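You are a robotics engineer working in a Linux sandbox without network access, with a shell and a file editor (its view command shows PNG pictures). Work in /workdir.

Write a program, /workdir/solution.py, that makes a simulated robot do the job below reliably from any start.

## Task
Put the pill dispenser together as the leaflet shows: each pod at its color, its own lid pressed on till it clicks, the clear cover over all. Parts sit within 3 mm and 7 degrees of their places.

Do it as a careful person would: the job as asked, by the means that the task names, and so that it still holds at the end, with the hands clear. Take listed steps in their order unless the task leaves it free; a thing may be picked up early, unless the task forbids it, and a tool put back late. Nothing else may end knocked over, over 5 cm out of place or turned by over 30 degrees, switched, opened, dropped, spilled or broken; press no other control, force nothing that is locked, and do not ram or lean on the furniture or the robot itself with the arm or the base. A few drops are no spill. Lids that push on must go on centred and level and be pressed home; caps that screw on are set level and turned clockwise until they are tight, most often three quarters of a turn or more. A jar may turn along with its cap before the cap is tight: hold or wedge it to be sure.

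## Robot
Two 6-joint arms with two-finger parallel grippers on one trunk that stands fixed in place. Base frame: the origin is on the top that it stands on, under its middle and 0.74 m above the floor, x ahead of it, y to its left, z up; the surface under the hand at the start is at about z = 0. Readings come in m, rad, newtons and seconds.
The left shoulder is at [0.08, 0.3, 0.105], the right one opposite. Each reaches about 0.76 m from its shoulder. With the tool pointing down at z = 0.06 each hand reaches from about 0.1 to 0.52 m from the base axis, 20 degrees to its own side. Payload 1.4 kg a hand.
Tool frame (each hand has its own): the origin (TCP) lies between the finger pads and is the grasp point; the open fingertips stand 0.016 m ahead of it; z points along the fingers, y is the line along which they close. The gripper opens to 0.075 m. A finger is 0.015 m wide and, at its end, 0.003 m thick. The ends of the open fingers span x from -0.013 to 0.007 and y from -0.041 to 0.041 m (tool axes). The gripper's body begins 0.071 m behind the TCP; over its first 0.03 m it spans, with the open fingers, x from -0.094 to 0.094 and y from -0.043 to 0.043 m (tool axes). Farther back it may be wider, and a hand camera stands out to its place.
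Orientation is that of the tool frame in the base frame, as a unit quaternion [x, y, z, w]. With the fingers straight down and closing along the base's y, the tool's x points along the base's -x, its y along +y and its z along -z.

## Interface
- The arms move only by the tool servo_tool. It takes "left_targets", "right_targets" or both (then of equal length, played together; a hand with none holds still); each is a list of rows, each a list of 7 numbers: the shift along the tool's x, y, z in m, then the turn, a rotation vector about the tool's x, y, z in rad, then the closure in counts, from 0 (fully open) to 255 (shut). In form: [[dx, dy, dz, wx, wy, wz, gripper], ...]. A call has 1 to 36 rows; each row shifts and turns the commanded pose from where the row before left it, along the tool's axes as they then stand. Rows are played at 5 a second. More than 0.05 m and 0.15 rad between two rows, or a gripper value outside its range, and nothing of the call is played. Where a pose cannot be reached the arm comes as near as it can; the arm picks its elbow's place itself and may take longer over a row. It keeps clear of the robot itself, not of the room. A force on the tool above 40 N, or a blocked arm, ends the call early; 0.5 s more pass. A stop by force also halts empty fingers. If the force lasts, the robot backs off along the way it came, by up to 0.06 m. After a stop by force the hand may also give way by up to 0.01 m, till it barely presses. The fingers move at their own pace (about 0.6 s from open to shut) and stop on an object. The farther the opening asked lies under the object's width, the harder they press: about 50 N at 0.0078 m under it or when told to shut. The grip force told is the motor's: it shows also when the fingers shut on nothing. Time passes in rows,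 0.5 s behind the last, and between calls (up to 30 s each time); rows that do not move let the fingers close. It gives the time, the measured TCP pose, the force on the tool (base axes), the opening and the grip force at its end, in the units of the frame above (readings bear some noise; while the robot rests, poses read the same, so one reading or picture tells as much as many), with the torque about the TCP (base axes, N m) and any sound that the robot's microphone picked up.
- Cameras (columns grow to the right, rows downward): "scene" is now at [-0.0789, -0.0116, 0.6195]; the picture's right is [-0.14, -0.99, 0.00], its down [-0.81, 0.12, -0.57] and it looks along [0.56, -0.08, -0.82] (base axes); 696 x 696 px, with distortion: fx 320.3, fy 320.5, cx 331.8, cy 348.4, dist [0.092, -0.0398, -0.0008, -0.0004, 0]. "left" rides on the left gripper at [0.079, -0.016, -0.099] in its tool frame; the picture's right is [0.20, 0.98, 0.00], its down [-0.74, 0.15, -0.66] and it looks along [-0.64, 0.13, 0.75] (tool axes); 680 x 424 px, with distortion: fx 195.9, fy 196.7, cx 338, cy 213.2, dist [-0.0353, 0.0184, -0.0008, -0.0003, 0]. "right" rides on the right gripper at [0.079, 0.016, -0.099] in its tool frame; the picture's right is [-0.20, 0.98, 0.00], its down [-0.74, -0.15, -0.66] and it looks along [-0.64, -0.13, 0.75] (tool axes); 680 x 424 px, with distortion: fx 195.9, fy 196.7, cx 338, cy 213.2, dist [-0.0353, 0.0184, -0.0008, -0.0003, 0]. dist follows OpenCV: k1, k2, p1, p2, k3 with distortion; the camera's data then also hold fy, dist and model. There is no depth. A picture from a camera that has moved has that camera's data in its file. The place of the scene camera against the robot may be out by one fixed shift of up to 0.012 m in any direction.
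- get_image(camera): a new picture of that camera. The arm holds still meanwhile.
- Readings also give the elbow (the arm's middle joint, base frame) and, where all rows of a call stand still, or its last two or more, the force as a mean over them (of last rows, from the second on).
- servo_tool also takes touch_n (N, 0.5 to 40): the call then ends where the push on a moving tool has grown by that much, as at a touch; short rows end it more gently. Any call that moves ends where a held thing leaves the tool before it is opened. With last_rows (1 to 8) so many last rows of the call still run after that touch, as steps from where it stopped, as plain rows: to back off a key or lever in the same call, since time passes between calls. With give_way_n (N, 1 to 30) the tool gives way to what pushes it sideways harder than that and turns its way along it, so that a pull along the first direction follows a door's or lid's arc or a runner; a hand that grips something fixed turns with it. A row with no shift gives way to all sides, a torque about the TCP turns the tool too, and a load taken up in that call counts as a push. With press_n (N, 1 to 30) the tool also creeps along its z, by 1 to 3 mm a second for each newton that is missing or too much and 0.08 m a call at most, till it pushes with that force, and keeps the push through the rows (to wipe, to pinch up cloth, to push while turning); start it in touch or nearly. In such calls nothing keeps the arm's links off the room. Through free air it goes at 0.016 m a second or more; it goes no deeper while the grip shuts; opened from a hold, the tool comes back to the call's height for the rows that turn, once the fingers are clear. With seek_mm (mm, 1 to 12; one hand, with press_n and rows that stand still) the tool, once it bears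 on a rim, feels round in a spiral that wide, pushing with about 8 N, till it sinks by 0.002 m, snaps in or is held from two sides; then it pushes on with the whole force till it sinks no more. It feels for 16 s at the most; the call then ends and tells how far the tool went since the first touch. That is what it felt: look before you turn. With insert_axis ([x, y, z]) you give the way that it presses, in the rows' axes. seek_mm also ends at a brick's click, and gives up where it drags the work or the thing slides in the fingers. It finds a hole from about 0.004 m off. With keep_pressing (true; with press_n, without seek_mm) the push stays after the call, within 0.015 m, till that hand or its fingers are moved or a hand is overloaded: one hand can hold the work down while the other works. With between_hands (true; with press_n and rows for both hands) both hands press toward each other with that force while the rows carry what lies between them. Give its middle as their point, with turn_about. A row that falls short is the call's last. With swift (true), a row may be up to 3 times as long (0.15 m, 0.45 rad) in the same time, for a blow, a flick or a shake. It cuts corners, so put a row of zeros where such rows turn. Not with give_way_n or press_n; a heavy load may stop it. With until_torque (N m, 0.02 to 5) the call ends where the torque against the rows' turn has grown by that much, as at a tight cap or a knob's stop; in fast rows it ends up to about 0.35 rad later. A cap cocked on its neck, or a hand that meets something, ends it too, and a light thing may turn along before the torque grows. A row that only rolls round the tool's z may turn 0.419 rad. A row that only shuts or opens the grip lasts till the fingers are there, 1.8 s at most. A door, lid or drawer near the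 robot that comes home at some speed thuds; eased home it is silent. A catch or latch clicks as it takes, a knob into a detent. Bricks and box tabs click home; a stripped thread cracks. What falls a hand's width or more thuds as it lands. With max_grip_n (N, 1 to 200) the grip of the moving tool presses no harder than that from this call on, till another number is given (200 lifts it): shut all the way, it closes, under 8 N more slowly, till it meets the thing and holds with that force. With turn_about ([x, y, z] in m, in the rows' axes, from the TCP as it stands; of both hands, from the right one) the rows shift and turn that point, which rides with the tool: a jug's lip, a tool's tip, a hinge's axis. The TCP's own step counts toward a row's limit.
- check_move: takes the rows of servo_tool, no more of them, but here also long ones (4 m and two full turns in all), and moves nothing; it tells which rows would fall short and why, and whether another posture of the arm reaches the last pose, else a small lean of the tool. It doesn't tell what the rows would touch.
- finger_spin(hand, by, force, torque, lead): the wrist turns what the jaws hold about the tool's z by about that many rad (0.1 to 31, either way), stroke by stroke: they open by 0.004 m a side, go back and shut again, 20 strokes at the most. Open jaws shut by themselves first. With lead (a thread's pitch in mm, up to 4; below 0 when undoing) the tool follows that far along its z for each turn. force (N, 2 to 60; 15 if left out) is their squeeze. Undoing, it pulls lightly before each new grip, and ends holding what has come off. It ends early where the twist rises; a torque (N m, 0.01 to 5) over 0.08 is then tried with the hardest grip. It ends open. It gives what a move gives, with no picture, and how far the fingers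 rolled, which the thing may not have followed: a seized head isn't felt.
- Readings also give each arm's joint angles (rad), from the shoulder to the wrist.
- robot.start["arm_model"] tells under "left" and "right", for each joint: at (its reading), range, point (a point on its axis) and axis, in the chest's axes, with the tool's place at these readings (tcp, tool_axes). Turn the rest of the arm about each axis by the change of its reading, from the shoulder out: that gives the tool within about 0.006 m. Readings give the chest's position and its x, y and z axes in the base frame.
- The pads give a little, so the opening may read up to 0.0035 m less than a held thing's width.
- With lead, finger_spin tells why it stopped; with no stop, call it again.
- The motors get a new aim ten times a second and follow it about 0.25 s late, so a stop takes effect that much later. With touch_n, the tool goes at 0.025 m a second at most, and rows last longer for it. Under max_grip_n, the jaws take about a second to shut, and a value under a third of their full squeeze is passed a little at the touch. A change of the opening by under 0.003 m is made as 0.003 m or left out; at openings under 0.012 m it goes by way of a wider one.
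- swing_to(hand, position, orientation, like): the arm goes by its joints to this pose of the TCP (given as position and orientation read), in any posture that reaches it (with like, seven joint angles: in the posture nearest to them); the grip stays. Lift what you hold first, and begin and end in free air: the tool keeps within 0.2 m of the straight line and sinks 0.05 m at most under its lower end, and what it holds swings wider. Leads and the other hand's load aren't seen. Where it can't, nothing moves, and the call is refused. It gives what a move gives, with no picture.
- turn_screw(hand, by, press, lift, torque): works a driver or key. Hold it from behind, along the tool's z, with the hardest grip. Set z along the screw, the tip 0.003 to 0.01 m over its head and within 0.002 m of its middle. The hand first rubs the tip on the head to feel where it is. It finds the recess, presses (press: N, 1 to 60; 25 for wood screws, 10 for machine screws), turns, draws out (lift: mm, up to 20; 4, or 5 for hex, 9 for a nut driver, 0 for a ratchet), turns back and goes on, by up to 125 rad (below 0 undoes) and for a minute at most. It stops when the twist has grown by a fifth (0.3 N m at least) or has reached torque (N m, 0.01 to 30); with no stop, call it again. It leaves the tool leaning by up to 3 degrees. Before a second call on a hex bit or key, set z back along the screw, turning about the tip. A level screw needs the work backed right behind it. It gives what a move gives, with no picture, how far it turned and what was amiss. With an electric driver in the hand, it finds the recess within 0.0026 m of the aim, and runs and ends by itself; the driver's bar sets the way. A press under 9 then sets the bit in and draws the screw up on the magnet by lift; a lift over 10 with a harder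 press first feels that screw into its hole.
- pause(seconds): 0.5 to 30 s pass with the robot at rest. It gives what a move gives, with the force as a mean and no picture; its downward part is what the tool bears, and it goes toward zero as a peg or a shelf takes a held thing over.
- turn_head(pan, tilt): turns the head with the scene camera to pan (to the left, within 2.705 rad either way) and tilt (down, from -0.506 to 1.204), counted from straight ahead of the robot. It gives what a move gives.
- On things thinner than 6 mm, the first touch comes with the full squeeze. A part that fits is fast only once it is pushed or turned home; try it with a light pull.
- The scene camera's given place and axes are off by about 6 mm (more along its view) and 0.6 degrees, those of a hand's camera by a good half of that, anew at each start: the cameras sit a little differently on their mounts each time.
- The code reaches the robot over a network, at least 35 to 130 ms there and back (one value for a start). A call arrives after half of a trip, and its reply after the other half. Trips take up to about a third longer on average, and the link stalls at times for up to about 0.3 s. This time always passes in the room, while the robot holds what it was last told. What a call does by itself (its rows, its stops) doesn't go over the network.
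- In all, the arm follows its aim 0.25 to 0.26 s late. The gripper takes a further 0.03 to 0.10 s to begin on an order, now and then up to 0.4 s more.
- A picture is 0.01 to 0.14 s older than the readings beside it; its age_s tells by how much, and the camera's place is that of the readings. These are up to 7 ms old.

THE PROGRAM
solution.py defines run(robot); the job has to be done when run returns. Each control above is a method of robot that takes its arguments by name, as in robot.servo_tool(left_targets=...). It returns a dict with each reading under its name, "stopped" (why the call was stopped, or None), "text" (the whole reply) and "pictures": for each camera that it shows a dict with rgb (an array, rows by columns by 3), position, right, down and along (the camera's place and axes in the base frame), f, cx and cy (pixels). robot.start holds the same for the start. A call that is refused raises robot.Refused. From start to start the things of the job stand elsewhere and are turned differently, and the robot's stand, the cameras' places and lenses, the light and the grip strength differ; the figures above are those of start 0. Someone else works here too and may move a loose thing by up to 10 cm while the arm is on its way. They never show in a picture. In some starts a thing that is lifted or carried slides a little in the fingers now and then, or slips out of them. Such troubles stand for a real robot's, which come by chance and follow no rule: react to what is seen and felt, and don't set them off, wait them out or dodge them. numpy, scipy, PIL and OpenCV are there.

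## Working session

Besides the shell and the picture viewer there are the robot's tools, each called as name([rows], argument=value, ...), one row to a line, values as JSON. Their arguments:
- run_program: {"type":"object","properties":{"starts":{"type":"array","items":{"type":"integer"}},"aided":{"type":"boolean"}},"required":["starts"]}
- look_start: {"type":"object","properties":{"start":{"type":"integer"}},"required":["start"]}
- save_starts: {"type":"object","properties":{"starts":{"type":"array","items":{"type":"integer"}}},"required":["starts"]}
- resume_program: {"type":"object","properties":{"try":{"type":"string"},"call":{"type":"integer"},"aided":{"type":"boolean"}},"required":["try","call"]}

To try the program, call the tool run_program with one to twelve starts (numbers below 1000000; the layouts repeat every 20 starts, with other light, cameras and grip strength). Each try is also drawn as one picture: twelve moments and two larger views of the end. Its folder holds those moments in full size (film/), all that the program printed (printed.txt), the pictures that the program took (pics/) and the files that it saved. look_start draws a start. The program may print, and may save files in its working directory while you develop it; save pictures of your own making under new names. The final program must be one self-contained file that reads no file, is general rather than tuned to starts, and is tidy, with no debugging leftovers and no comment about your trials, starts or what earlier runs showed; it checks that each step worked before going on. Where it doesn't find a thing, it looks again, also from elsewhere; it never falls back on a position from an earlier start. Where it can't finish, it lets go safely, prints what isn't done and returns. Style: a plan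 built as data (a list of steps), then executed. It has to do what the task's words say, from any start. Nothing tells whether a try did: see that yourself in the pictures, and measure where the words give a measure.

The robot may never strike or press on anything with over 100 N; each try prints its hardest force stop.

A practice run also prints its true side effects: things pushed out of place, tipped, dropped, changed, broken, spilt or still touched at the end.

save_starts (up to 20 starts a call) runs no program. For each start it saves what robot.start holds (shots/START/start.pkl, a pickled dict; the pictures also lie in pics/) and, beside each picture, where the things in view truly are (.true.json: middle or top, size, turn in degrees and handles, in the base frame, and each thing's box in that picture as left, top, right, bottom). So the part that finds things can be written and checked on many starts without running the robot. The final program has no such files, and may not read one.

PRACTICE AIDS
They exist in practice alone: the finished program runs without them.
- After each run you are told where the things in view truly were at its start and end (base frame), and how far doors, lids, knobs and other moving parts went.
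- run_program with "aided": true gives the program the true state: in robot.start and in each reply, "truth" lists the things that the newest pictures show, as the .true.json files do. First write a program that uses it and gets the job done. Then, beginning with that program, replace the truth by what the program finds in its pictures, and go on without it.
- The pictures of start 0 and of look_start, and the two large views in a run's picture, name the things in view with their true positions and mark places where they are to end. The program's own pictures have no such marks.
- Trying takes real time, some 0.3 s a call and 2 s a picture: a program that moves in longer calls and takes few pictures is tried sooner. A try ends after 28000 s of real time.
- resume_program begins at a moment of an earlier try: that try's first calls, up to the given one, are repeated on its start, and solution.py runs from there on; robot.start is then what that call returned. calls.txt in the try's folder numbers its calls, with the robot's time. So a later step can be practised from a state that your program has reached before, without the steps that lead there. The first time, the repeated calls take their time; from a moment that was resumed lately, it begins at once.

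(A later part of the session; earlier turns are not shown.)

```bash
cd /workdir && cat src/d_arm.py src/f_plan.py; cat devtail.py mk.sh sh.sh
```

```text
# ---------------------------------------------------------------- the arms

JOINTS = [0, 1, 3, 4, 5, 6]  # the third of the seven readings is a dummy
FULL_OPENING = 0.075
FINGERTIP = 0.017  # how far the fingertips stand ahead of the TCP
FINGERS_DOWN = pose(turn=(0, np.pi, 0))
TRAVEL_HEIGHT = 0.10  # of the TCP above the mat


def angle_about(axis, first, second):
    return np.arctan2(axis @ np.cross(first, second),
                      first @ second - (first @ axis) * (second @ axis))


class Chain:
    """An arm's kinematics: a turntable, three parallel joints, a sideways wrist and a roll."""

    def __init__(self, model, chest):
        self.home, self.limits = np.array(model["at"])[JOINTS], np.array(model["range"])[JOINTS]
        self.points = np.array(model["point"])[JOINTS] + chest
        self.axes = unit(np.array(model["axis"])[JOINTS])
        self.home_tool = pose(np.add(model["tcp"], chest),
                              Rotation.from_matrix(np.transpose(model["tool_axes"])).as_rotvec())
        self.base = self.points[0] * (1, 1, 0)
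        wrist = self.points[5] + self.axes[5] * (self.axes[5] @ (self.points[4] - self.points[5]))
        self.wrist = carry(inv(self.home_tool), wrist)
        self.outward = np.cross(self.axes[1], (0, 0, 1))
        joints = np.array([*self.points[1:4], wrist]) - self.base
        in_plane = joints @ self.outward + 1j * joints[:, 2]
        self.shoulder, self.links = in_plane[0], np.diff(in_plane)

    def frames(self, joints):
        turns = pose(turn=self.axes * (joints - self.home)[:, None])
        turns[:, :3, 3] = self.points - np.einsum("nij,nj->ni", turns[:, :3, :3], self.points)
        for k in range(1, 6):
            turns[k] = turns[k - 1] @ turns[k]
        return turns

    def forward(self, joints):
        return self.frames(joints)[-1] @ self.home_tool

    def jacobian(self, joints, point=(0, 0, 0)):
        """Shift and turn of a point of the tool, in base axes, for each joint's turn."""
        frames = self.frames(joints)
        axes = np.einsum("nij,nj->ni", frames[:, :3, :3], self.axes)
        pivots = np.einsum("nij,nj->ni", frames[:, :3, :3], self.points) + frames[:, :3, 3]
        return np.c_[np.cross(axes, carry(frames[-1] @ self.home_tool, point) - pivots), axes].T

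    def levers(self, joints):
        """How far the wrist hangs out beyond each of the three parallel joints."""
        links = self.links * np.exp(-1j * np.cumsum((joints - self.home)[1:4]))
        return np.cumsum(links.real[::-1])[::-1]

    def inverse(self, tool):
        """The joint angles for a pose, whatever their limits, or None if it lies too far out."""
        wrist = carry(tool, self.wrist) - self.base
        swivel = angle_about(self.axes[0], self.outward, wrist)
        turn = (pose(turn=-swivel * self.axes[0]) @ tool)[:3, :3] @ self.home_tool[:3, :3].T
        pitch_axis, side_axis, roll_axis = self.axes[3:]
        pitch = angle_about(pitch_axis, roll_axis, turn @ roll_axis)
        roll = angle_about(roll_axis, turn.T @ pitch_axis, pitch_axis)
        side = np.arcsin(pitch_axis @ turn @ roll_axis) - np.arcsin(pitch_axis @ roll_axis)
        side *= np.sign(pitch_axis @ np.cross(side_axis, roll_axis))
        upper, fore, last = self.links
        goal = norm(wrist[:2]) + 1j * wrist[2] - last * np.exp(-1j * pitch) - self.shoulder
        cosine = (abs(goal) ** 2 + abs(upper) ** 2 - abs(fore) ** 2) / (2 * abs(goal * upper))
        if abs(cosine) > 1:
            return None
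        elbow = goal * abs(upper / goal) * np.exp(1j * np.arccos(cosine))
        bends = np.diff([0, -np.angle(elbow / upper), -np.angle((goal - elbow) / fore), pitch])
        return self.home + np.r_[swivel, wrap(bends), side, roll]


class Arm:
    """One arm with its gripper and camera. Its poses are true ones, as far as they are known."""

    def __init__(self, robot, side):
        self.robot, self.side = robot, side
        self.sign = 1 if side == "left" else -1
        self.chain = Chain(robot.start["arm_model"][side], robot.start["chest position"])
        self.errors = np.zeros(12)  # joint offsets (6), sag of three joints (3), base shift (3)
        self.trim = np.eye(4)  # what the last sight of the holder adds to these errors
        self.white_balance = 1.0
        self.closure = 0
        self.parked = None  # the bearing at which the arm stands out of the way
        self.partner = None
        self.sounds = ""
        self.read(robot.start)
        self.aim = self.joints.copy()  # the commanded joint angles
        self.mount = (inv(self.chain.forward(self.joints))
                      @ camera_pose(robot.start["pictures"][side]))

    def read(self, reply):
        joints = np.array(reply[f"{self.side}_joint angles"])[JOINTS]
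        rounding = reply[f"{self.side}_position"] - self.chain.forward(joints)[:3, 3]
        self.joints = joints + np.linalg.pinv(self.chain.jacobian(joints)[:3]) @ rounding
        self.opening = reply[f"{self.side}_opening"]
        self.force = np.array(reply[f"{self.side}_ft_force"])
        self.sounds += str(reply.get("heard", ""))

    def deflection(self, joints, errors):
        return errors[:6] + np.r_[0, errors[6:9] * self.chain.levers(joints), 0, 0]

    def modelled_tool(self, joints, errors):
        return pose(errors[9:]) @ self.chain.forward(joints + self.deflection(joints, errors))

    def tool(self, joints=None):
        return self.trim @ self.modelled_tool(self.joints if joints is None else joints, self.errors)

    def solve(self, tool, margin=0.01):
        """The joint readings that give this pose, or None if they come too near their limits."""
        target = inv(self.trim) @ tool
        target[:3, 3] -= self.errors[9:]
        true = self.chain.inverse(target)
        if true is None:
            return None
        joints = true - self.deflection(true - self.errors[:6], self.errors)
        low, high = self.chain.limits.T
        return joints if np.all((joints > low + margin) & (joints < high - margin)) else None

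    def solve_leaning(self, tool):
        """The joint readings for this place, with the tool leaning outward as far as it must."""
        axis = np.cross(unit((tool[:3, 3] - self.chain.base) * (1, 1, 0)), (0, 0, 1))
        for lean in np.arange(0, 0.9, 0.02):
            joints = self.solve(tool @ pose(turn=tool[:3, :3].T @ axis * lean), -np.inf)
            if joints is not None:
                allowed = np.clip(joints, *(self.chain.limits + (0.015, -0.015)).T)
                if np.allclose(joints[:5], allowed[:5]):
                    return allowed
        raise Trouble(f"the {self.side} arm cannot reach {tool[:3, 3].round(2)}")

    def polar(self, bearing, radius, height, yaw=0.0, pitch=0.0):
        """A pose of the tool, given from this arm's base."""
        return (upright(self.chain.base, bearing) @ upright((radius, 0, height), yaw)
                @ FINGERS_DOWN @ pose(turn=(0, -pitch, 0)))

    def path(self, waypoints, speed):
        """Poses that lead through joint waypoints, at most `speed` metres from one to the next."""
        way = [self.aim]
        for goal in waypoints:
            motion = np.array([self.chain.jacobian(at) @ (goal - way[-1]) for at in (way[-1], goal)])
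            count = max(norm(motion[:, :3], axis=1).max() / speed,
                        norm(motion[:, 3:], axis=1).max() / 0.13, 1)
            way += list(np.linspace(way[-1], goal, int(np.ceil(count)) + 1)[1:])
        return [self.chain.forward(joints) for joints in way]

    def rows(self, poses):
        return [[*map(float, untwist(inv(a) @ b)), self.closure] for a, b in zip(poses, poses[1:])]

    def send(self, control, rows):
        try:
            return control(**{f"{self.side}_targets": rows})
        except self.robot.Refused as refusal:
            raise Trouble(f"the {self.side} arm refused: {refusal}") from refusal

    def play(self, waypoints, speed=0.035, rest=1):
        """Move through joint waypoints, then stand still for `rest` rows."""
        waypoints = [np.clip(w, *(self.chain.limits + (0.004, -0.004)).T) for w in waypoints]
        rows = self.rows(self.path(waypoints + waypoints[-1:] * rest, speed))
        for first in range(0, len(rows), 36):
            reply = self.send(self.robot.servo_tool, rows[first:first + 36])
            self.read(reply)
            if reply["stopped"] or "out of reach" in reply["text"]:
                # The commanded pose is now the measured one; after a stop, for both arms.
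                for arm in (self, self.partner) if reply["stopped"] else (self,):
                    arm.read(reply)
                    arm.aim = arm.joints.copy()
                raise Trouble(reply["stopped"] or f"the {self.side} arm fell short")
        self.aim = waypoints[-1]

    def move(self, *tools, speed=0.015, rest=1):
        self.play([self.solve_leaning(tool) for tool in tools], speed, rest)

    def lag(self, point=(0, 0, FINGERTIP)):
        """The way from where a point of the tool is to where it is commanded to be."""
        return carry(self.tool(self.aim), point) - carry(self.tool(), point)

    def shifted(self, joints, shift):
        """The joint angles that shift the tool from this posture without turning it."""
        return self.solve_leaning(pose(shift) @ self.tool(joints))

    def sideways(self):
        """The direction in which the turntable moves the tool toward the other arm."""
        return self.sign * unit(np.cross(self.tool()[:3, 3] - self.chain.base, UP))

    def over(self, tool, height):
        """The pose this much higher; close by the arm's base, also drawn back from that."""
        radial, back = (tool[:3, 3] - self.chain.base)[:2], tool[:3, 2] / tool[2, 2]
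        cramped = norm(radial) < 0.16 and back[:2] @ radial > 0
        return pose(height * (back if cramped else UP)) @ tool

    def route(self, tool, floor):
        """Joint waypoints that go up to the height `floor`, across, and down to a pose."""
        def lifted(joints, share=1.0):
            place = self.tool(joints)
            rise = floor - place[2, 3]
            return self.solve_leaning(self.over(place, share * rise)) if rise > 0 else joints

        goal = self.solve_leaning(tool)
        first, last = lifted(self.aim), lifted(goal)
        across = np.linspace(first, last, 2 + int(abs(last - first)[1:5].max() / 0.4))
        return [lifted(self.aim, 0.4), *map(lifted, across), lifted(goal, 0.4), goal]

    def can_go_to(self, tool, floor, leeway=0.0):
        """Whether the route to a pose, and `leeway` round that, is clear of the robot's body."""
        with suppress(Trouble):
            stops = [self.aim, *self.route(tool, floor)]
            way = np.concatenate([np.linspace(a, b, 4)[1:] for a, b in zip(stops, stops[1:])])
            poses = [self.chain.forward(joints) for joints in (self.aim, *way[-32:])]
            poses += list(pose(leeway * AXES[AXES @ UP == 0]) @ poses[-1])
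            text = self.send(self.robot.check_move, self.rows(poses))["text"]
            if "every row is in reach" not in text: note("CHECK", text[:130])
            return "every row is in reach" in text
        return False

    def set_opening(self, opening):
        """Choose the opening for the moves to come."""
        self.closure = int(round(255 * (1 - np.clip(opening / FULL_OPENING, 0, 1))))

    def grip(self, opening):
        self.set_opening(opening)
        self.play([self.aim], rest=2)

    def look(self, mask=True):
        reply = self.robot.get_image(camera=self.side)
        self.sounds += str(reply.get("heard", ""))
        view = View(reply["pictures"][self.side], self.tool() @ self.mount, self.white_balance)
        if mask:
            view.mask_gripper(Fingers(self.sign, self.opening), self.tool())
        return view

    def find_mount(self):
        """Find where the camera really sits from how it sees the fingers."""
        view, fingers = self.look(mask=False), Fingers(self.sign, self.opening)
        fingers.outlines = carry(inv(self.mount), fingers.outlines)
        match = fit(view, fingers, view.camera, spread(4, 4, 4, 0.3, 0.3, 0.3), reach=20)
        if match.share > 0.6:
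            self.mount = self.mount @ inv(match.pose) @ view.camera
        return match.share > 0.6


class Calibration:
    """A Kalman filter that learns both arms' errors and the holder's place from sights of it."""

    ARM_SIGMA = np.r_[[0.03] * 6, [0.04] * 3, [0.002] * 3]
    BACKLASH = 0.004

    def __init__(self, arms, holder):
        self.arms = arms
        for arm in arms:
            arm.errors, arm.trim = np.zeros(12), np.eye(4)
        self.state = np.r_[np.zeros(24), holder[:3, 3], yaw_of(holder)]
        self.covariance = np.diag(np.r_[self.ARM_SIGMA, self.ARM_SIGMA, 0.01, 0.01, 0.005, 0.02] ** 2)

    @property
    def holder(self):
        return upright(self.state[24:27], self.state[27])

    def holder_moved(self, holder):
        for index, value in zip((24, 25, 27), (*holder[:2, 3], yaw_of(holder))):
            self.state[index] = value
            self.covariance[index] = self.covariance[:, index] = 0
            self.covariance[index, index] = 0.02 ** 2

    def update(self, arm, view, match):
        """Take in a sight of the holder; set the arm's trim and the view's camera to agree."""
        seen = inv(view.camera) @ match.pose
        first = 12 * self.arms.index(arm)

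        def miss(state):
            camera = arm.modelled_tool(arm.joints, state[first:first + 12]) @ arm.mount
            return untwist(inv(upright(state[24:27], state[27])) @ camera @ seen)

        self.covariance[(24, 25, 27), (24, 25, 27)] += (0.3 * MM) ** 2
        state = self.state
        for _ in range(3):
            now = miss(state)
            slope = np.array([miss(state + step) - now for step in np.eye(28) * 1e-5]).T / 1e-5
            play = slope[:, first:first + 6] * self.BACKLASH
            doubt = slope @ self.covariance @ slope.T + 9 * match.covariance + play @ play.T
            gain = self.covariance @ slope.T @ inv(doubt)
            state = self.state - gain @ (now + slope @ (self.state - state))
        self.state = state
        self.covariance -= gain @ doubt @ gain.T
        for each, errors in zip(self.arms, state[:24].reshape(2, 12)):
            each.errors = errors
        view.camera = self.holder @ inv(seen)
        arm.trim = view.camera @ inv(arm.modelled_tool(arm.joints, arm.errors) @ arm.mount)



# ---------------------------------------------------------------- choosing grasps and ways

PITCHES = (-0.7, -0.6, -0.45, -0.3, -0.15, 0, 0.08, 0.16, 0.24, 0.32, 0.4, 0.5, 0.6, 0.7)
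TURNING_PITCH = -0.72  # the hand clears the bench both at this pitch and a quarter turn on
RELAY_COST = 1.0  # of setting a part down on the way, against the costs of awkward grasps


@dataclass(eq=False)
class Grasp:
    arm: Arm
    tool: np.ndarray  # the tool's pose in the part's frame
    up: np.ndarray  # the part's axis that is to point up when it is let go
    width: float
    pitch: float
    seats: bool  # whether the part can be pressed home so, between its neighbours
    cost: float
    opening: float = FULL_OPENING


def grasp_pose(shape, ups, closing, pitch, offset):
    """The tool's pose in a part's frame, leaning by `pitch` about the line along which it closes.

    The fingertips reach to just below the part's middle, whichever of `ups` points up.
    """
    tool = pose(shape.middle)
    tool[:3, :3] = np.transpose([np.cross(ups[0], closing), closing, -ups[0]])
    tool = tool @ pose((offset, 0, 0), (0, -pitch, 0)) @ pose((1 * MM, 0, 5 * MM - FINGERTIP))
    for up in ups:
        lowest = ((carry(tool, finger_points(0)[:16]) - shape.middle) @ up).min()
        tool = pose(-(lowest + 3 * MM) * up) @ tool
    return tool


class Planner:
    """Chooses which arm takes a part how, and whether it is set down on the way to its seat."""

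    def __init__(self, bench):
        self.bench = bench

    def strain(self, grasp, place):
        """A cost for how near its limits the arm comes with the part there; infinite past them."""
        arm, tool = grasp.arm, place @ grasp.tool
        postures = [arm.solve(arm.over(tool, height)) for height in (0, 0.02)]
        if any(joints is None for joints in postures):
            return np.inf
        margin = abs(np.array(postures)[..., None] - arm.chain.limits).min((0, 2))
        stretch = max(0.0, 0.8 - postures[1][2])
        room = self.bench.elbow_room(carry(tool, HAND_POINTS)).min()
        return (0.5 * np.clip(1 - margin / (0.1, 0.1, 0.1, 0.06, 0.1, 0.2), 0, 1).sum()
                + stretch + 20 * max(0.0, 0.085 - room))

    def crowding(self, grasp, place, part, opening):
        """A cost for how near the hand comes to other things with the part there."""
        cost = 0.0
        for points, margin in ((finger_points(opening), 0.007), (HAND_POINTS, 0.02)):
            room = self.bench.room(carry(place @ grasp.tool, points), part)
            cost += 2.5 * max(0, 1 - room.min() / margin) ** 2 + 0.1 * (room == 0).sum()
        return cost

    def all_grasps(self, shape, up):
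        """The ways to take a part that lies with `up` on top; some turn it toward upright."""
        # The cover is taken toward one end, so that the hand's camera sees that end.
        offsets = (0.055, 0.07, 0.085) if shape is COVER else (0, -0.009)
        for arm, closing, pitch, offset in product(self.bench.arms, AXES[AXES @ up == 0],
                                                   (*PITCHES, TURNING_PITCH), offsets):
            width, lopsided = np.ptp(shape.bounds @ closing), offset < 0
            turned = np.cross(closing, up) if pitch == TURNING_PITCH else up
            if width < FULL_OPENING and (pitch in PITCHES or turned[2] > up[2] and not lopsided):
                yield Grasp(arm, grasp_pose(shape, (up, turned), closing, pitch, offset), turned,
                            width, pitch, closing[1] != 0 and not lopsided,
                            abs(pitch) + 12 * abs(offset - offsets[0]) + 0.5 * lopsided)

    def grasps(self, part, place):
        """The ways to take the part where it rests at `place`, with their costs and openings."""
        for grasp in self.all_grasps(part.shape, up_axis(place)):
            grasp.cost += self.strain(grasp, place)
            if grasp.cost < np.inf:
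                crowding, grasp.opening = min(
                    (self.crowding(grasp, place, part, grasp.width + spare) + cost,
                     grasp.width + spare) for spare, cost in ((0.019, 0), (0.013, 0.05), (0.009, 0.2)))
                grasp.cost += crowding
                yield grasp

    def seats(self, part):
        """The poses in which the part may end: a lid's name is to read as the labels do."""
        seat = self.bench.seat(part)
        return [seat] if part.oriented else [seat, seat @ HALF_TURN]

    def may_go_to(self, part, seat):
        fits = part.shape is COVER or not part.askew
        return fits and any(each[:3, 0] @ seat[:3, 0] > 0 for each in self.seats(part))

    def seating_cost(self, grasp, seat):
        if not grasp.seats:
            return np.inf
        lean = abs(grasp.pitch)
        return self.strain(grasp, seat) + lean + 8 * max(0, lean - 0.32)

    def free_spots(self, part):
        """Places where a part can be set down, as (cost, point): plain, and clear of all else."""
        bench, scene = self.bench, self.bench.scene
        points = carry(bench.layout, list(product(np.arange(-0.36, 0.37, 0.03),
                                                  np.arange(-0.255, 0.15, 0.03), [0])))
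        soft = cv2.GaussianBlur(np.log(scene.gray + 10), (0, 0), 1)
        rough = cv2.morphologyEx(soft, cv2.MORPH_GRADIENT, np.ones((3, 3))) + 1 - scene.clear
        disc = [(x, y, 0) for x, y in product(np.arange(-0.028, 0.03, 0.004), repeat=2)
                if np.hypot(x, y) < 0.029]
        roughness = sample(rough, scene.project(points[:, None] + disc)).max(1)
        room = bench.room(points, part)
        costs = 4 * np.maximum(roughness - 0.08, 0) + 15 * np.maximum(0.06 - room, 0)
        usable = (room > 0.035) & (points[:, 0] > 0.12) & (bench.elbow_room(points) > 0.14)
        return list(zip(costs[usable], points[usable]))

    def stopover(self, part, start, grasps, whim=0.0):
        """The best pose to set down a part from `start`, for these grasps; None without room."""
        if part.shape is COVER:
            return facing_like(self.bench.cover_place, start)
        foot = np.r_[carry(start, part.shape.middle)[:2], part.shape.heights(start).min()]
        goal = self.bench.seat(part)[:3, 3]
        spots = [(cost + norm(point - foot) + norm(point - goal) + 0.3 * whim * RANDOM.random(), point)
                 for cost, point in self.free_spots(part)
                 if all(0.17 < norm(point - grasp.arm.chain.base) < 0.42 for grasp in grasps)]
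        best, lowest = None, np.inf
        for (base, point), turn in product(sorted(spots, key=lambda spot: spot[0]),
                                           np.arange(-180, 180, 30) * DEG):
            if base > lowest:
                break
            place = upright(point, turn) @ pose(-foot) @ start
            cost = base + 0.02 * abs(turn) + sum(self.strain(grasp, place) for grasp in grasps)
            if cost < lowest:
                cost += sum(self.crowding(grasp, place, part, 0.07) for grasp in grasps)
            if cost < lowest:
                best, lowest = place, cost
        return best

    def onward_grasp(self, part, grasp):
        """The grasp for the move that follows, once `grasp` has set the part down."""
        following = list(self.all_grasps(part.shape, grasp.up))
        if grasp.up[2] < 1:
            return next(g for g in following if g.arm is grasp.arm and g.pitch == TURNING_PITCH)
        return min(following, key=lambda g: min(self.seating_cost(g, s) for s in self.seats(part)))

    def moves(self, part, whim):
        """The ways to go on, the best first, as (grasp, seat or None for a stopover).

        `whim` shuffles them, so that what has failed is not simply tried again.
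        """
        start, options = part.resting(), []
        for grasp in self.grasps(part, start):
            cost = grasp.cost + whim * RANDOM.random()
            for seat in self.seats(part):
                if self.may_go_to(part, seat):
                    turn = abs(yaw_of(inv(start) @ seat)) * (1 if part.shape is COVER else 0.03)
                    options.append((cost + self.seating_cost(grasp, seat) + turn, grasp, seat))
            if part.shape is not COVER:
                options.append((cost + RELAY_COST * (2.5 - 1.5 * grasp.up[2]), grasp, None))
        return [(grasp, seat) for cost, grasp, seat in sorted(options, key=lambda each: each[0])
                if cost < np.inf]


# ---- development logging
import pickle as _pk, time as _time, traceback as _tb
_LOG=[]; _FITS=[]; _N=[0]; _LIMIT=globals().get('_LIMIT',1500)
def note(*a):
    def f(x):
        if isinstance(x,np.ndarray) and x.shape==(4,4): return '<'+' '.join('%.1f'%v for v in untwist(x)/spread(1,1,1,1,1,1))+'>'
        if isinstance(x,np.ndarray): return '['+' '.join('%.1f'%v for v in x.ravel())+']'
        if isinstance(x,(float,np.floating)): return '%.3g'%x
        return str(x)
    print('#%d'%_N[0],*map(f,a),file=_OUT); _OUT.flush()
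def truth_of(part):
    name={POD:'%s pill pod',LID:'%s pod lid',COVER:'dispenser cover%.0s'}[part.shape]%part.color
    for t in _LOG[-1][2].get('truth',[]):
        if t['name']==name: return 'T%s %s %s'%([round(x*1e3) for x in t['centre']],t['yaw'],t['tilt'])
    return ''
class _Spy:
    def __init__(s,r): s.r=r; s.start=r.start; s.Refused=r.Refused
    def __getattr__(s,n):
        def call(**k):
            _N[0]+=1
            if _N[0]>_LIMIT: raise SystemError('call limit')
            o=getattr(s.r,n)(**k); _LOG.append((n,k,o))
            if o.get('stopped') or 'heard' in o or (n=='servo_tool' and 'out of reach' in o['text']): note('REPLY',n,o['stopped'],o.get('heard'),[l for l in o['text'].split('\n') if 'reach' in l])
            return o
        return call
_fit=fit
def fit(view,shape,expected,sigma,color=None,others=(),reach=6,start=None):
    m=_fit(view,shape,expected,sigma,color,others,reach); nm={POD:'POD',LID:'LID',HOLDER:'HOLDER',COVER:'COVER'}
    if shape in nm: _FITS.append(dict(n=view.n,cam=view.camera.copy(),wb=view.wb,clear=np.packbits(view.clear>0),shape=nm[shape],expected=expected,sigma=sigma,color=color,others=[(nm[a],b) for a,b in others if a in nm],reach=reach,start=start,pose=m.pose,share=m.share))
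    return m
_vi=View.__init__
def _vinit(s,p,c,wb=1.0): _vi(s,p,c,wb); s.n=_N[0]; s.wb=wb
View.__init__=_vinit
_run=run
def run(robot):
    global _OUT
    _OUT=open('notes.txt','w'); t=_time.time()
    try: _run(_Spy(robot))
    except Exception: print(_tb.format_exc()[-700:]); note(_tb.format_exc())
    finally:
        note('real',_time.time()-t,'cpu',_time.process_time(),'pics',sum(n=='get_image' for n,_,_ in _LOG))
        _pk.dump((robot.start,_LOG,_FITS),open('log.pkl','wb'))
#!/bin/bash
cd /workdir; cat src/[a-y]_*.py ${1:-src/z_run.py} devtail.py > solution.py; python3 lint.py
#!/bin/bash
awk -v a=$2 -v b=$3 '{n=substr($1,2)+0; if(n>=a&&n<=b)print}' /workdir/runs/$1/notes.txt | grep -v -E " (${4:-XXX}) " | cut -c1-${W:-120}
```

```bash
cd /workdir && ls runs | tail -20; d=$(ls runs | grep 017 | grep start28); W=150 ./sh.sh $d 340 575 'holder|CHECK' | cut -c1-150 | head -150
```

```text
015_start6
015_start7
015_start8
015_start9
016_start12
016_start13
016_start15
016_start16
016_start17
016_start18
016_start19
016_start28
017_start12
017_start13
017_start15
017_start16
017_start17
017_start18
017_start19
017_start28
#341 miss <-0.4 -2.7 12.1 -0.9 0.4 0.1> T[276, 340, 50] -87.0 2
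#342 press 2 [-3.5 -4.6 4.6] [2.0 -4.3 35.4] 
#343 DRIFT [0.2 0.8] 0.906
#343 miss <-3.1 -1.2 9.1 -0.2 1.5 -0.1> T[277, 343, 48] -87.0 4
#346 DRIFT [0.2 1.0] 0.903
#346 miss <1.5 -0.6 11.9 -0.2 0.3 -0.1> T[279, 338, 51] -87.0 5
#347 press 2 [-5.4 -2.8 3.0] [-1.6 0.2 23.9] 
#348 miss <-5.3 -0.6 6.1 -0.2 3.0 0.1> T[278, 344, 46] -87.0 12
#351 miss <-2.8 0.5 12.0 -0.4 2.6 0.2> T[279, 342, 51] -87.0 12
#353 miss <-1.5 -0.0 12.6 -0.0 3.8 0.4> T[279, 341, 53] -87.0 11
#355 miss <-1.1 -0.5 12.8 0.3 4.2 0.3> T[279, 340, 53] -87.0 11
#356 press 2 [-2.4 -2.7 3.2] [-0.4 1.8 23.8] 
#357 miss <-3.0 -0.7 6.4 0.8 4.9 0.3> T[279, 340, 47] -87.0 11
#360 miss <-1.7 -0.3 11.7 0.6 4.1 0.4> T[280, 338, 52] -87.0 12
#362 miss <-1.2 -0.2 12.9 0.3 4.4 0.3> T[279, 336, 53] -87.0 11
#364 miss <-0.9 -0.7 12.9 0.6 4.9 0.4> T[279, 334, 53] -87.0 11
#366 miss <-1.3 -0.2 12.4 -0.2 4.2 0.6> T[280, 333, 53] -87.0 12
#367 press 2 [-1.4 -1.8 3.3] [-0.8 1.3 23.2] 
#368 miss <-3.2 -0.1 6.4 0.4 4.8 0.5> T[279, 333, 47] -87.0 11
#369 TROUBLE orange lid it does not go onto its seat
#371 REPLY servo_tool stopped in row 11 (left hand): the force on the tool passed its limit at 74 N (the readings are from after the stop); the comman
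#382 hunt orange lid [257.8 428.8 49.8] 0.662 <280.1 383.4 49.4 -36.3 20.5 104.0> T[279, 383, 53] -72.0 34
#384 plan orange lid left -0.15 0.042 0.061 0.15 <371.0 428.4 1.2 -0.0 0.0 108.0>
#386 sight orange lid 0.515 <280.6 381.2 49.6 -31.2 20.0 105.0> ASKEW
#388 sight orange lid 0.508 <281.0 381.6 49.2 -31.1 20.2 105.0> ASKEW
#389 at grasp <2.3 0.9 -3.5 -0.8 1.9 0.3> [-0.7 -0.1 2.3]
#390 gripped 41.4 <2.8 -0.0 -3.3 -0.0 -2.0 0.0>
#393 set down 12 15.8
#399 seated? orange pod 0 <0.0 0.0 0.0 0.0 0.0 0.0> T[378, 400, 16] 110.0 0
#399 TROUBLE orange lid the orange pod is not on its seat
#401 plan yellow lid left 0 0.042 0.061 0 direct
#403 sight yellow lid 0.738 <308.2 101.7 4.7 0.0 0.0 59.9> 
#405 plan yellow lid left 0 0.042 0.061 0 direct
#407 sight yellow lid 0.727 <308.0 102.1 5.5 0.0 0.0 60.2> 
#409 sight yellow lid 0.827 <308.9 102.6 5.8 0.0 0.0 60.3> 
#410 at grasp <-3.2 1.3 -7.7 -1.1 -2.1 -0.5> [-0.4 0.2 1.4]
#411 gripped 0 <-3.9 -0.0 -6.6 -0.0 2.2 -0.0>
#414 TROUBLE yellow lid the fingers did not close on it squarely
#422 hunt yellow lid [315.4 95.3 24.9] 0.949 <307.5 100.0 4.1 -0.5 2.9 -119.6> T[310, 99, 8] -120.0 0
#425 plan yellow lid right 0.08 0.03 0.049 0.08 <217.8 -2.1 1.2 -0.0 0.0 -119.6>
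#427 sight yellow lid 0.779 <305.8 98.1 4.1 1.2 -0.7 -120.2> ASKEW
#429 sight yellow lid 0.841 <306.0 98.1 3.8 2.6 -0.5 -120.0> ASKEW
#430 at grasp <-0.2 0.6 -4.4 -0.0 0.4 -0.3> [0.6 0.9 1.7]
#431 gripped 29 <0.0 0.3 -4.2 0.4 -0.0 -0.0>
#438 set down -4 11.3
#445 seated? yellow pod 0.0233 <-0.0 1.5 1.2 -2.6 -0.0 0.0> T[286, 343, 28] 108.0 0
#445 TROUBLE yellow lid the yellow pod is not on its seat
#451 plan green lid left 0.24 0.042 0.061 0.24 direct
#453 sight green lid 0.813 <417.6 -6.0 5.8 0.0 0.0 173.7> 
#455 plan green lid left 0.08 0.042 0.061 0.205 direct
#457 sight green lid 0.649 <417.9 -8.0 5.4 0.0 0.0 -6.6> 
#459 sight green lid 0.729 <416.6 -7.1 5.2 0.0 0.0 -6.2> 
#460 at grasp <-2.6 -1.1 -5.5 0.6 -2.5 -0.7> [7.1 -6.7 0.8]
#461 gripped 41 <3.6 -0.0 -6.0 -0.0 -2.8 -0.0>
#462 held 0.671 <-1.7 0.1 0.1 0.0 0.2 0.1> T[419, -10, 8] 174.0 0
#477 set down -12 18.6
#484 seated? green pod 0.0471 <-4.5 -1.2 0.4 -0.2 -1.5 -2.2> T[297, 311, 28] -72.0 0
#484 TROUBLE green lid the green pod is not on its seat
#486 plan teal lid left 0 0.042 0.061 0 direct
#488 sight teal lid 0.716 <191.3 75.4 4.9 0.0 0.0 2.0> 
#490 sight teal lid 0.818 <191.2 75.7 5.4 0.0 0.0 1.8> 
#492 plan teal lid left 0 0.042 0.061 0 direct
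#494 sight teal lid 0.741 <190.7 75.8 5.9 0.0 0.0 1.8> 
#496 sight teal lid 0.799 <191.1 75.6 5.8 0.0 0.0 2.0> 
#497 at grasp <-1.6 -4.0 -3.8 1.9 -2.4 -0.8> [-1.1 0.6 1.7]
#498 gripped 41.2 <-2.8 0.0 -3.4 0.0 2.4 -0.0>
#499 held 0.786 <0.2 -0.1 -0.0 0.0 -0.2 -0.3> T[193, 70, 8] 2.0 0
#510 set down -8 17.7
#516 seated? teal pod 0.988 <-0.0 0.4 -4.0 -4.1 -0.1 1.2> T[307, 277, 28] -71.0 0
#518 plan teal lid left 0 0.042 0.061 0 direct
#520 sight teal lid 0.65 <210.6 195.5 3.7 0.0 0.0 34.7> 
#522 sight teal lid 0.651 <210.7 195.3 4.0 0.0 0.0 34.2> 
#523 at grasp <-2.4 1.2 -2.3 -2.8 1.0 -1.1> [-0.1 0.0 0.7]
#524 gripped 41.2 <2.0 0.0 -1.7 0.0 1.0 -0.0>
#525 held 0.71 <0.0 0.1 -0.0 0.0 0.3 0.2> T[213, 192, 8] 35.0 0
#529 miss <3.8 -2.0 27.9 1.3 -1.7 0.6> T[306, 273, 68] -72.0 5
#531 miss <2.5 1.5 16.5 1.7 -1.8 0.4> T[308, 276, 56] -72.0 6
#533 miss <0.8 -1.1 13.9 1.2 -2.2 0.4> T[305, 276, 54] -72.0 6
#535 miss <1.0 -0.7 14.2 1.5 -2.2 0.3> T[306, 276, 54] -72.0 6
#536 press 2 [1.0 -0.7 2.3] [-0.7 3.9 18.4] 
#537 press 5 [1.1 -1.2 -0.1] [-3.1 4.8 22.9] 
#538 press 8 [1.4 -2.7 -2.4] [-3.5 8.5 26.8] 
#539 press 11 [1.4 -3.4 -4.3] [-5.6 6.3 34.1] 
#540 miss <1.5 0.4 1.4 2.2 -2.9 0.7> T[307, 276, 42] -72.0 3
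#543 miss <0.6 0.6 13.7 0.8 -2.5 0.5> T[307, 277, 55] -72.0 3
#544 press 2 [0.8 -2.1 2.9] [-3.6 3.1 20.0] 
#545 press 5 [1.2 -3.4 0.2] [-6.5 5.4 26.7] 
#546 press 8 [0.9 -4.4 -1.8] [-7.2 4.8 32.6] 
#547 DRIFT [-0.2 1.2] 0.949
#547 miss <1.3 -2.1 4.1 2.8 -3.4 0.3> T[305, 275, 46] -72.0 5
#550 DRIFT [-0.2 1.2] 0.944
#550 miss <0.2 -0.2 13.1 1.7 -2.5 0.2> T[306, 277, 54] -72.0 4
#551 press 2 [1.4 -1.4 1.9] [-3.3 2.8 20.0] 
#552 press 5 [1.4 -1.8 0.4] [-5.5 4.4 23.7] 
#553 press 8 [1.1 -3.0 -1.8] [-7.3 4.8 31.4] 
#554 REPLY servo_tool stopped in row 2 (left hand): the force on the tool passed its limit at 42 N (the readings are from after the stop); the command
#555 DRIFT [0.0 1.4] 0.945
#555 miss <2.0 0.2 3.3 2.0 -3.1 0.1> T[308, 276, 45] -72.0 6
#558 DRIFT [0.0 1.4] 0.954
#558 miss <1.5 -0.3 5.1 0.6 0.5 -1.0> T[307, 277, 43] -72.0 3
#560 DRIFT [0.0 1.4] 0.954
#560 miss <1.9 4.7 25.2 1.0 -5.4 0.9> T[306, 279, 47] -72.0 3
#562 DRIFT [0.0 1.4] 0.959
#562 miss <2.8 3.1 15.3 1.5 -4.6 0.5> T[307, 277, 43] -72.0 3
#564 DRIFT [0.0 1.4] 0.96
#564 miss <7.2 2.6 17.6 3.0 -3.7 0.0> T[307, 278, 43] -72.0 4
#566 DRIFT [0.0 1.4] 0.959
#566 miss <2.2 -0.9 5.1 2.3 -0.3 -1.0> T[306, 278, 43] -72.0 4
#568 DRIFT [0.0 1.4] 0.964
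#568 miss <2.0 -0.7 5.1 2.2 -0.2 -1.1> T[306, 279, 43] -72.0 4
#569 press 2 [2.3 -3.2 -0.3] [0.7 1.5 29.3] 
#570 press 5 [3.6 -3.1 -1.4] [-0.3 4.3 33.7] 
#571 DRIFT [-0.2 1.8] 0.949
#571 TROUBLE teal lid it has shifted in the fingers
```

```bash
cd /workdir && d=017_start28; W=150 ./sh.sh $d 318 372 'XXX' | cut -c1-150 | head -70; cat tv.py; ls runs/$d/pics | sed -n '95,135p' | tr '\n' ' '
```

```text
#318 holder left 0.876 106 <-1.4 -4.1 -5.8 -1.6 0.5 0.1> 1
#318 miss <-1.9 -0.7 9.6 1.1 0.7 -0.4> T[278, 341, 47] -87.0 2
#319 REPLY servo_tool None snap []
#321 holder left 0.778 133 <1.2 4.0 5.9 1.2 -0.5 -0.1> 1
#321 miss <0.9 -0.7 12.6 0.5 0.3 -0.6> T[278, 339, 50] -87.0 1
#323 holder left 0.897 139 <-0.5 0.1 -0.0 0.6 -0.0 0.1> 1
#323 miss <-0.0 0.2 12.8 -0.1 0.3 -0.5> T[279, 340, 50] -87.0 1
#324 press 2 [-1.8 -0.7 2.6] [-0.6 -1.7 20.9] 
#325 press 5 [-2.6 -2.2 -0.0] [-1.8 -2.7 25.1] 
#326 press 8 [-3.4 -2.8 -1.0] [-1.3 -5.0 31.9] 
#327 REPLY servo_tool stopped in row 2 (left hand): the force on the tool passed its limit at 43 N (the readings are from after the stop); the command
#328 holder left 0.917 121 <-0.9 -0.5 -0.8 -0.1 0.0 0.1> 1
#328 miss <-3.4 0.6 3.7 0.6 2.0 -0.4> T[279, 343, 42] -87.0 0
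#331 holder left 0.882 127 <1.1 -0.3 -0.5 -0.6 0.1 0.0> 1
#331 miss <1.8 -1.1 11.9 0.3 0.8 -0.2> T[278, 338, 50] -87.0 1
#333 holder left 0.921 139 <-0.2 -0.1 -0.2 0.0 0.0 -0.1> 1
#333 miss <1.3 -1.1 11.8 0.2 0.4 0.0> T[278, 338, 50] -87.0 1
#335 holder left 0.906 125 <1.3 0.4 1.5 0.5 -0.3 -0.2> 1
#335 miss <-2.7 0.1 8.2 -0.5 1.1 0.2> T[279, 342, 46] -87.0 1
#337 holder left 0.884 137 <-0.5 0.1 -0.6 -0.1 0.1 0.1> 1
#337 miss <1.6 -1.3 12.1 -0.6 0.4 -0.1> T[278, 338, 50] -87.0 2
#339 holder left 0.858 133 <-0.7 0.1 -0.5 0.0 -0.1 0.2> 1
#339 miss <0.6 -2.0 12.1 -0.8 0.4 -0.1> T[277, 339, 50] -87.0 2
#341 holder left 0.855 124 <0.4 -0.1 0.8 -0.1 -0.2 -0.3> 1
#341 miss <-0.4 -2.7 12.1 -0.9 0.4 0.1> T[276, 340, 50] -87.0 2
#342 press 2 [-3.5 -4.6 4.6] [2.0 -4.3 35.4] 
#343 DRIFT [0.2 0.8] 0.906
#343 holder left 0.863 101 <-0.8 -3.8 -5.0 -1.0 0.4 0.2> 1
#343 miss <-3.1 -1.2 9.1 -0.2 1.5 -0.1> T[277, 343, 48] -87.0 4
#346 DRIFT [0.2 1.0] 0.903
#346 holder left 0.763 129 <0.8 3.6 4.9 0.4 -0.2 -0.2> 1
#346 miss <1.5 -0.6 11.9 -0.2 0.3 -0.1> T[279, 338, 51] -87.0 5
#347 press 2 [-5.4 -2.8 3.0] [-1.6 0.2 23.9] 
#348 holder left 0.889 112 <-0.0 -2.1 -3.0 -0.1 -0.1 0.1> 1
#348 miss <-5.3 -0.6 6.1 -0.2 3.0 0.1> T[278, 344, 46] -87.0 12
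#351 holder left 0.839 120 <1.2 2.3 2.7 0.5 -0.1 -0.1> 1
#351 miss <-2.8 0.5 12.0 -0.4 2.6 0.2> T[279, 342, 51] -87.0 12
#353 holder left 0.872 116 <0.2 -0.2 1.5 -0.5 -0.6 -0.1> 1
#353 miss <-1.5 -0.0 12.6 -0.0 3.8 0.4> T[279, 341, 53] -87.0 11
#355 holder left 0.906 115 <0.5 -0.2 0.3 -0.2 -0.3 -0.1> 1
#355 miss <-1.1 -0.5 12.8 0.3 4.2 0.3> T[279, 340, 53] -87.0 11
#356 press 2 [-2.4 -2.7 3.2] [-0.4 1.8 23.8] 
#357 holder left 0.889 96 <0.7 -2.3 -3.1 -0.7 -0.1 0.1> 1
#357 miss <-3.0 -0.7 6.4 0.8 4.9 0.3> T[279, 340, 47] -87.0 11
#360 holder left 0.831 113 <1.7 2.0 2.9 0.4 0.2 -0.1> 1
#360 miss <-1.7 -0.3 11.7 0.6 4.1 0.4> T[280, 338, 52] -87.0 12
#362 holder left 0.891 115 <1.1 0.1 0.2 0.3 -0.1 0.0> 1
#362 miss <-1.2 -0.2 12.9 0.3 4.4 0.3> T[279, 336, 53] -87.0 11
#364 holder left 0.882 112 <2.5 -0.5 0.1 -0.5 -0.2 -0.1> 1
#364 miss <-0.9 -0.7 12.9 0.6 4.9 0.4> T[279, 334, 53] -87.0 11
#366 holder left 0.898 115 <1.0 0.3 -0.1 0.5 0.1 0.0> 1
#366 miss <-1.3 -0.2 12.4 -0.2 4.2 0.6> T[280, 333, 53] -87.0 12
#367 press 2 [-1.4 -1.8 3.3] [-0.8 1.3 23.2] 
#368 holder left 0.891 98 <1.8 -2.2 -2.9 -0.6 -0.1 -0.1> 1
#368 miss <-3.2 -0.1 6.4 0.4 4.8 0.5> T[279, 333, 47] -87.0 11
#369 TROUBLE orange lid it does not go onto its seat
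#371 REPLY servo_tool stopped in row 11 (left hand): the force on the tool passed its limit at 74 N (the readings are from after the stop); the comman
# tv.py run name from to : truth trace of a thing + tool
exec(open('dev.py').read())
L=Log(sys.argv[1]); last=None
for n in range(int(sys.argv[3]),int(sys.argv[4])+1):
    nm,k,o=L.log[n-1]
    if nm=='servo_tool':
        s='left' if 'left_targets' in k else 'right'
        if len(sys.argv)>5: print(n,s,len(k[s+'_targets']),np.round(np.array(o[s+'_position'])*1e3),np.round(o[s+'_ft_force']),round(o[s+'_opening']*1e3),o.get('heard',''))
    for t in o.get('truth',[]):
        if sys.argv[2] in t['name']:
            c=(tuple(round(x*1e3) for x in t['centre']),t.get('yaw'),t.get('tilt'))
            if c!=last: print('   ',n,t['name'],c)
            last=c
1091_left.json 1091_left.png 1094_left.json 1094_left.png 1098_left.json 1098_left.png 109_left.json 109_left.png 1100_left.json 1100_left.png 1115_left.json 1115_left.png 1117_scene.json 1117_scene.png 1120_left.json 1120_left.png 1123_left.json 1123_left.png 1127_left.json 1127_left.png 1129_left.json 1129_left.png 1143_left.json 1143_left.png 1145_left.json 1145_left.png 114_left.json 114_left.png 1152_scene.json 1152_scene.png 1155_left.json 1155_left.png 1158_left.json 1158_left.png 1162_left.json 1162_left.png 1164_left.json 1164_left.png 116_left.json 116_left.png 119_left.json 
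```

```bash
cd /workdir && python3 tv.py 017_start28 teal 533 572 1 | head -70; grep -n TROUBLE runs/017_start12/notes.txt | head
```

```text
    533 teal pill pod ((307, 277, 28), -71.0, 0)
    533 teal pod lid ((305, 276, 54), -72.0, 6)
534 left 8 [308. 278.  71.] [-0.  0.  1.] 41 
    534 teal pill pod ((307, 277, 28), -71.0, 0)
    534 teal pod lid ((306, 276, 54), -72.0, 6)
    535 teal pill pod ((307, 277, 28), -71.0, 0)
    535 teal pod lid ((306, 276, 54), -72.0, 6)
536 left 5 [308. 278.  60.] [-1.  4. 18.] 41 
    536 teal pill pod ((307, 276, 28), -72.0, 1)
    536 teal pod lid ((307, 276, 43), -72.0, 5)
537 left 2 [308. 278.  57.] [-3.  5. 23.] 41 
    537 teal pill pod ((307, 276, 28), -72.0, 1)
    537 teal pod lid ((307, 276, 43), -72.0, 4)
538 left 2 [307. 277.  55.] [-4.  8. 27.] 41 
    538 teal pill pod ((307, 276, 28), -72.0, 1)
    538 teal pod lid ((307, 276, 43), -72.0, 4)
539 left 2 [306. 277.  53.] [-6.  6. 34.] 41 
    539 teal pill pod ((307, 276, 28), -72.0, 1)
    539 teal pod lid ((307, 276, 42), -72.0, 3)
    540 teal pill pod ((307, 276, 28), -72.0, 0)
    540 teal pod lid ((307, 276, 42), -72.0, 3)
541 left 5 [311. 279.  68.] [ 0.  0. -3.] 41 
    541 teal pill pod ((309, 277, 28), -72.0, 0)
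    541 teal pod lid ((309, 276, 52), -72.0, 3)
542 left 8 [308. 279.  71.] [0. 2. 1.] 41 
    542 teal pill pod ((309, 277, 28), -72.0, 0)
    542 teal pod lid ((306, 277, 55), -72.0, 3)
    543 teal pill pod ((309, 277, 28), -72.0, 0)
    543 teal pod lid ((307, 277, 55), -72.0, 3)
544 left 5 [306. 278.  60.] [-4.  3. 20.] 41 
    544 teal pill pod ((309, 277, 28), -72.0, 1)
    544 teal pod lid ((305, 276, 46), -72.0, 3)
545 left 2 [305. 277.  58.] [-6.  5. 27.] 41 
    545 teal pill pod ((309, 277, 28), -72.0, 1)
    545 teal pod lid ((305, 276, 46), -72.0, 4)
546 left 2 [304. 277.  56.] [-7.  5. 33.] 41 
    546 teal pill pod ((309, 277, 28), -72.0, 1)
    546 teal pod lid ((305, 276, 46), -72.0, 5)
    547 teal pill pod ((309, 276, 28), -72.0, 1)
    547 teal pod lid ((305, 275, 46), -72.0, 5)
548 left 5 [309. 277.  67.] [ 0.  1. -2.] 41 
    548 teal pill pod ((309, 276, 28), -72.0, 0)
    548 teal pod lid ((307, 275, 51), -72.0, 5)
549 left 8 [309. 279.  70.] [-0.  1.  2.] 41 
    549 teal pill pod ((309, 276, 28), -72.0, 0)
    549 teal pod lid ((307, 277, 55), -72.0, 4)
    550 teal pill pod ((309, 276, 28), -72.0, 0)
    550 teal pod lid ((306, 277, 54), -72.0, 4)
551 left 5 [308. 278.  59.] [-3.  3. 20.] 41 
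    551 teal pill pod ((309, 276, 28), -72.0, 1)
    551 teal pod lid ((307, 276, 46), -72.0, 4)
552 left 2 [308. 278.  58.] [-6.  4. 24.] 41 
    552 teal pill pod ((309, 276, 28), -72.0, 2)
    552 teal pod lid ((307, 276, 46), -72.0, 5)
553 left 2 [307. 278.  56.] [-7.  5. 31.] 41 
    553 teal pill pod ((310, 276, 29), -72.0, 4)
    553 teal pod lid ((308, 276, 46), -72.0, 5)
554 left 2 [308. 277.  59.] [-4.  2. 17.] 41 
    554 teal pill pod ((310, 276, 29), -72.0, 3)
    554 teal pod lid ((308, 276, 45), -72.0, 6)
    555 teal pill pod ((309, 276, 29), -72.0, 3)
    555 teal pod lid ((308, 276, 45), -72.0, 6)
556 left 2 [310. 279.  60.] [-3.  0. 15.] 41 
    556 teal pill pod ((310, 276, 29), -72.0, 5)
    556 teal pod lid ((308, 276, 46), -72.0, 3)
557 left 8 [309. 281.  58.] [ 2. -0.  5.] 41 
    557 teal pill pod ((307, 277, 28), -72.0, 0)
    557 teal pod lid ((307, 277, 43), -72.0, 3)
    558 teal pill pod ((307, 277, 28), -72.0, 0)
    558 teal pod lid ((307, 277, 43), -72.0, 3)
302:#366 TROUBLE green lid it does not go onto its seat
313:#397 TROUBLE green lid the green pod is not on its seat
394:#529 TROUBLE green pod it is no longer where it was
415:#582 TROUBLE green pod it is no longer where it was
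433:#627 TROUBLE green pod it is no longer where it was
449:#677 TROUBLE green pod it is no longer where it was
465:#725 TROUBLE green pod it is no longer where it was
485:#774 TROUBLE green pod it is no longer where it was
508:#843 TROUBLE green pod it is no longer where it was
```

```bash
cd /workdir && grep -n "snap" runs/017_start12/notes.txt | head; W=130 ./sh.sh 017_start12 322 336 'holder'; python3 tv.py 017_start12 green 326 334 1
```

```text
172:#231 REPLY servo_tool None snap []
173:#231 press 2 [1.7 -1.3 2.4] [3.3 4.2 11.0] snap
191:#257 REPLY servo_tool None snap []
192:#257 press 8 [2.5 0.1 0.4] [1.4 4.2 19.7] snap
210:#283 REPLY servo_tool None snap []
211:#283 press 8 [3.3 0.1 0.9] [0.8 3.1 21.9] snap
239:#319 REPLY servo_tool None snap []
330:#421 REPLY servo_tool None snap []
331:#421 press 8 [2.1 -1.1 0.0] [0.3 2.4 22.1] snap
349:#448 REPLY servo_tool None snap []
#323 miss <0.2 -0.3 13.7 -0.1 0.3 0.2> T[307, -66, 49] -82.0 2
#324 press 2 [-1.7 0.4 2.8] [1.9 -1.3 15.6] 
#325 press 8 [-2.6 -0.2 0.8] [0.4 -3.3 23.8] 
#326 press 11 [-2.3 -1.2 -2.5] [0.5 -3.9 24.5] 
#327 press 14 [-2.2 -2.2 -3.7] [-0.1 -4.5 29.8] 
#328 press 17 [-2.5 -2.3 -4.5] [1.5 -5.5 35.2] 
#329 DRIFT [0.0 0.8] 0.845
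#329 miss <-3.8 1.5 2.4 -0.5 2.2 0.0> T[308, -62, 39] -82.0 0
#332 DRIFT [0.0 0.8] 0.826
#332 miss <1.5 -0.1 11.8 0.1 0.5 0.0> T[308, -68, 47] -82.0 2
#334 DRIFT [0.0 0.8] 0.828
#334 miss <1.4 0.6 13.2 0.1 0.5 0.0> T[308, -68, 49] -82.0 2
#336 DRIFT [0.0 0.8] 0.827
#336 miss <1.1 -1.5 11.6 -0.2 0.3 0.3> T[306, -67, 47] -82.0 2
326 right 2 [308. -69.  47.] [ 0. -4. 24.] 41 
    326 green pill pod ((308, -63, 25), -82.0, 0)
    326 green pod lid ((308, -63, 39), -82.0, 0)
327 right 2 [307. -69.  46.] [-0. -4. 30.] 41 
    327 green pill pod ((308, -63, 25), -82.0, 0)
    327 green pod lid ((308, -63, 39), -82.0, 0)
328 right 2 [306. -69.  45.] [ 2. -6. 35.] 41 
    328 green pill pod ((308, -62, 25), -82.0, 0)
    328 green pod lid ((308, -62, 39), -82.0, 0)
    329 green pill pod ((308, -62, 25), -82.0, 0)
    329 green pod lid ((308, -62, 39), -82.0, 0)
330 right 7 [310. -68.  59.] [-1. -1. -4.] 41 
    330 green pill pod ((308, -63, 31), -82.0, 2)
    330 green pod lid ((308, -63, 45), -82.0, 2)
331 right 8 [309. -72.  61.] [1. 1. 1.] 41 
    331 green pill pod ((308, -68, 34), -82.0, 2)
    331 green pod lid ((308, -68, 47), -82.0, 2)
    332 green pill pod ((308, -68, 34), -82.0, 2)
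    332 green pod lid ((308, -68, 47), -82.0, 2)
333 right 8 [310. -72.  62.] [ 0. -0.  2.] 41 
    333 green pill pod ((308, -68, 35), -82.0, 2)
    333 green pod lid ((308, -68, 49), -82.0, 2)
    334 green pill pod ((308, -68, 35), -82.0, 2)
    334 green pod lid ((308, -68, 49), -82.0, 2)
```

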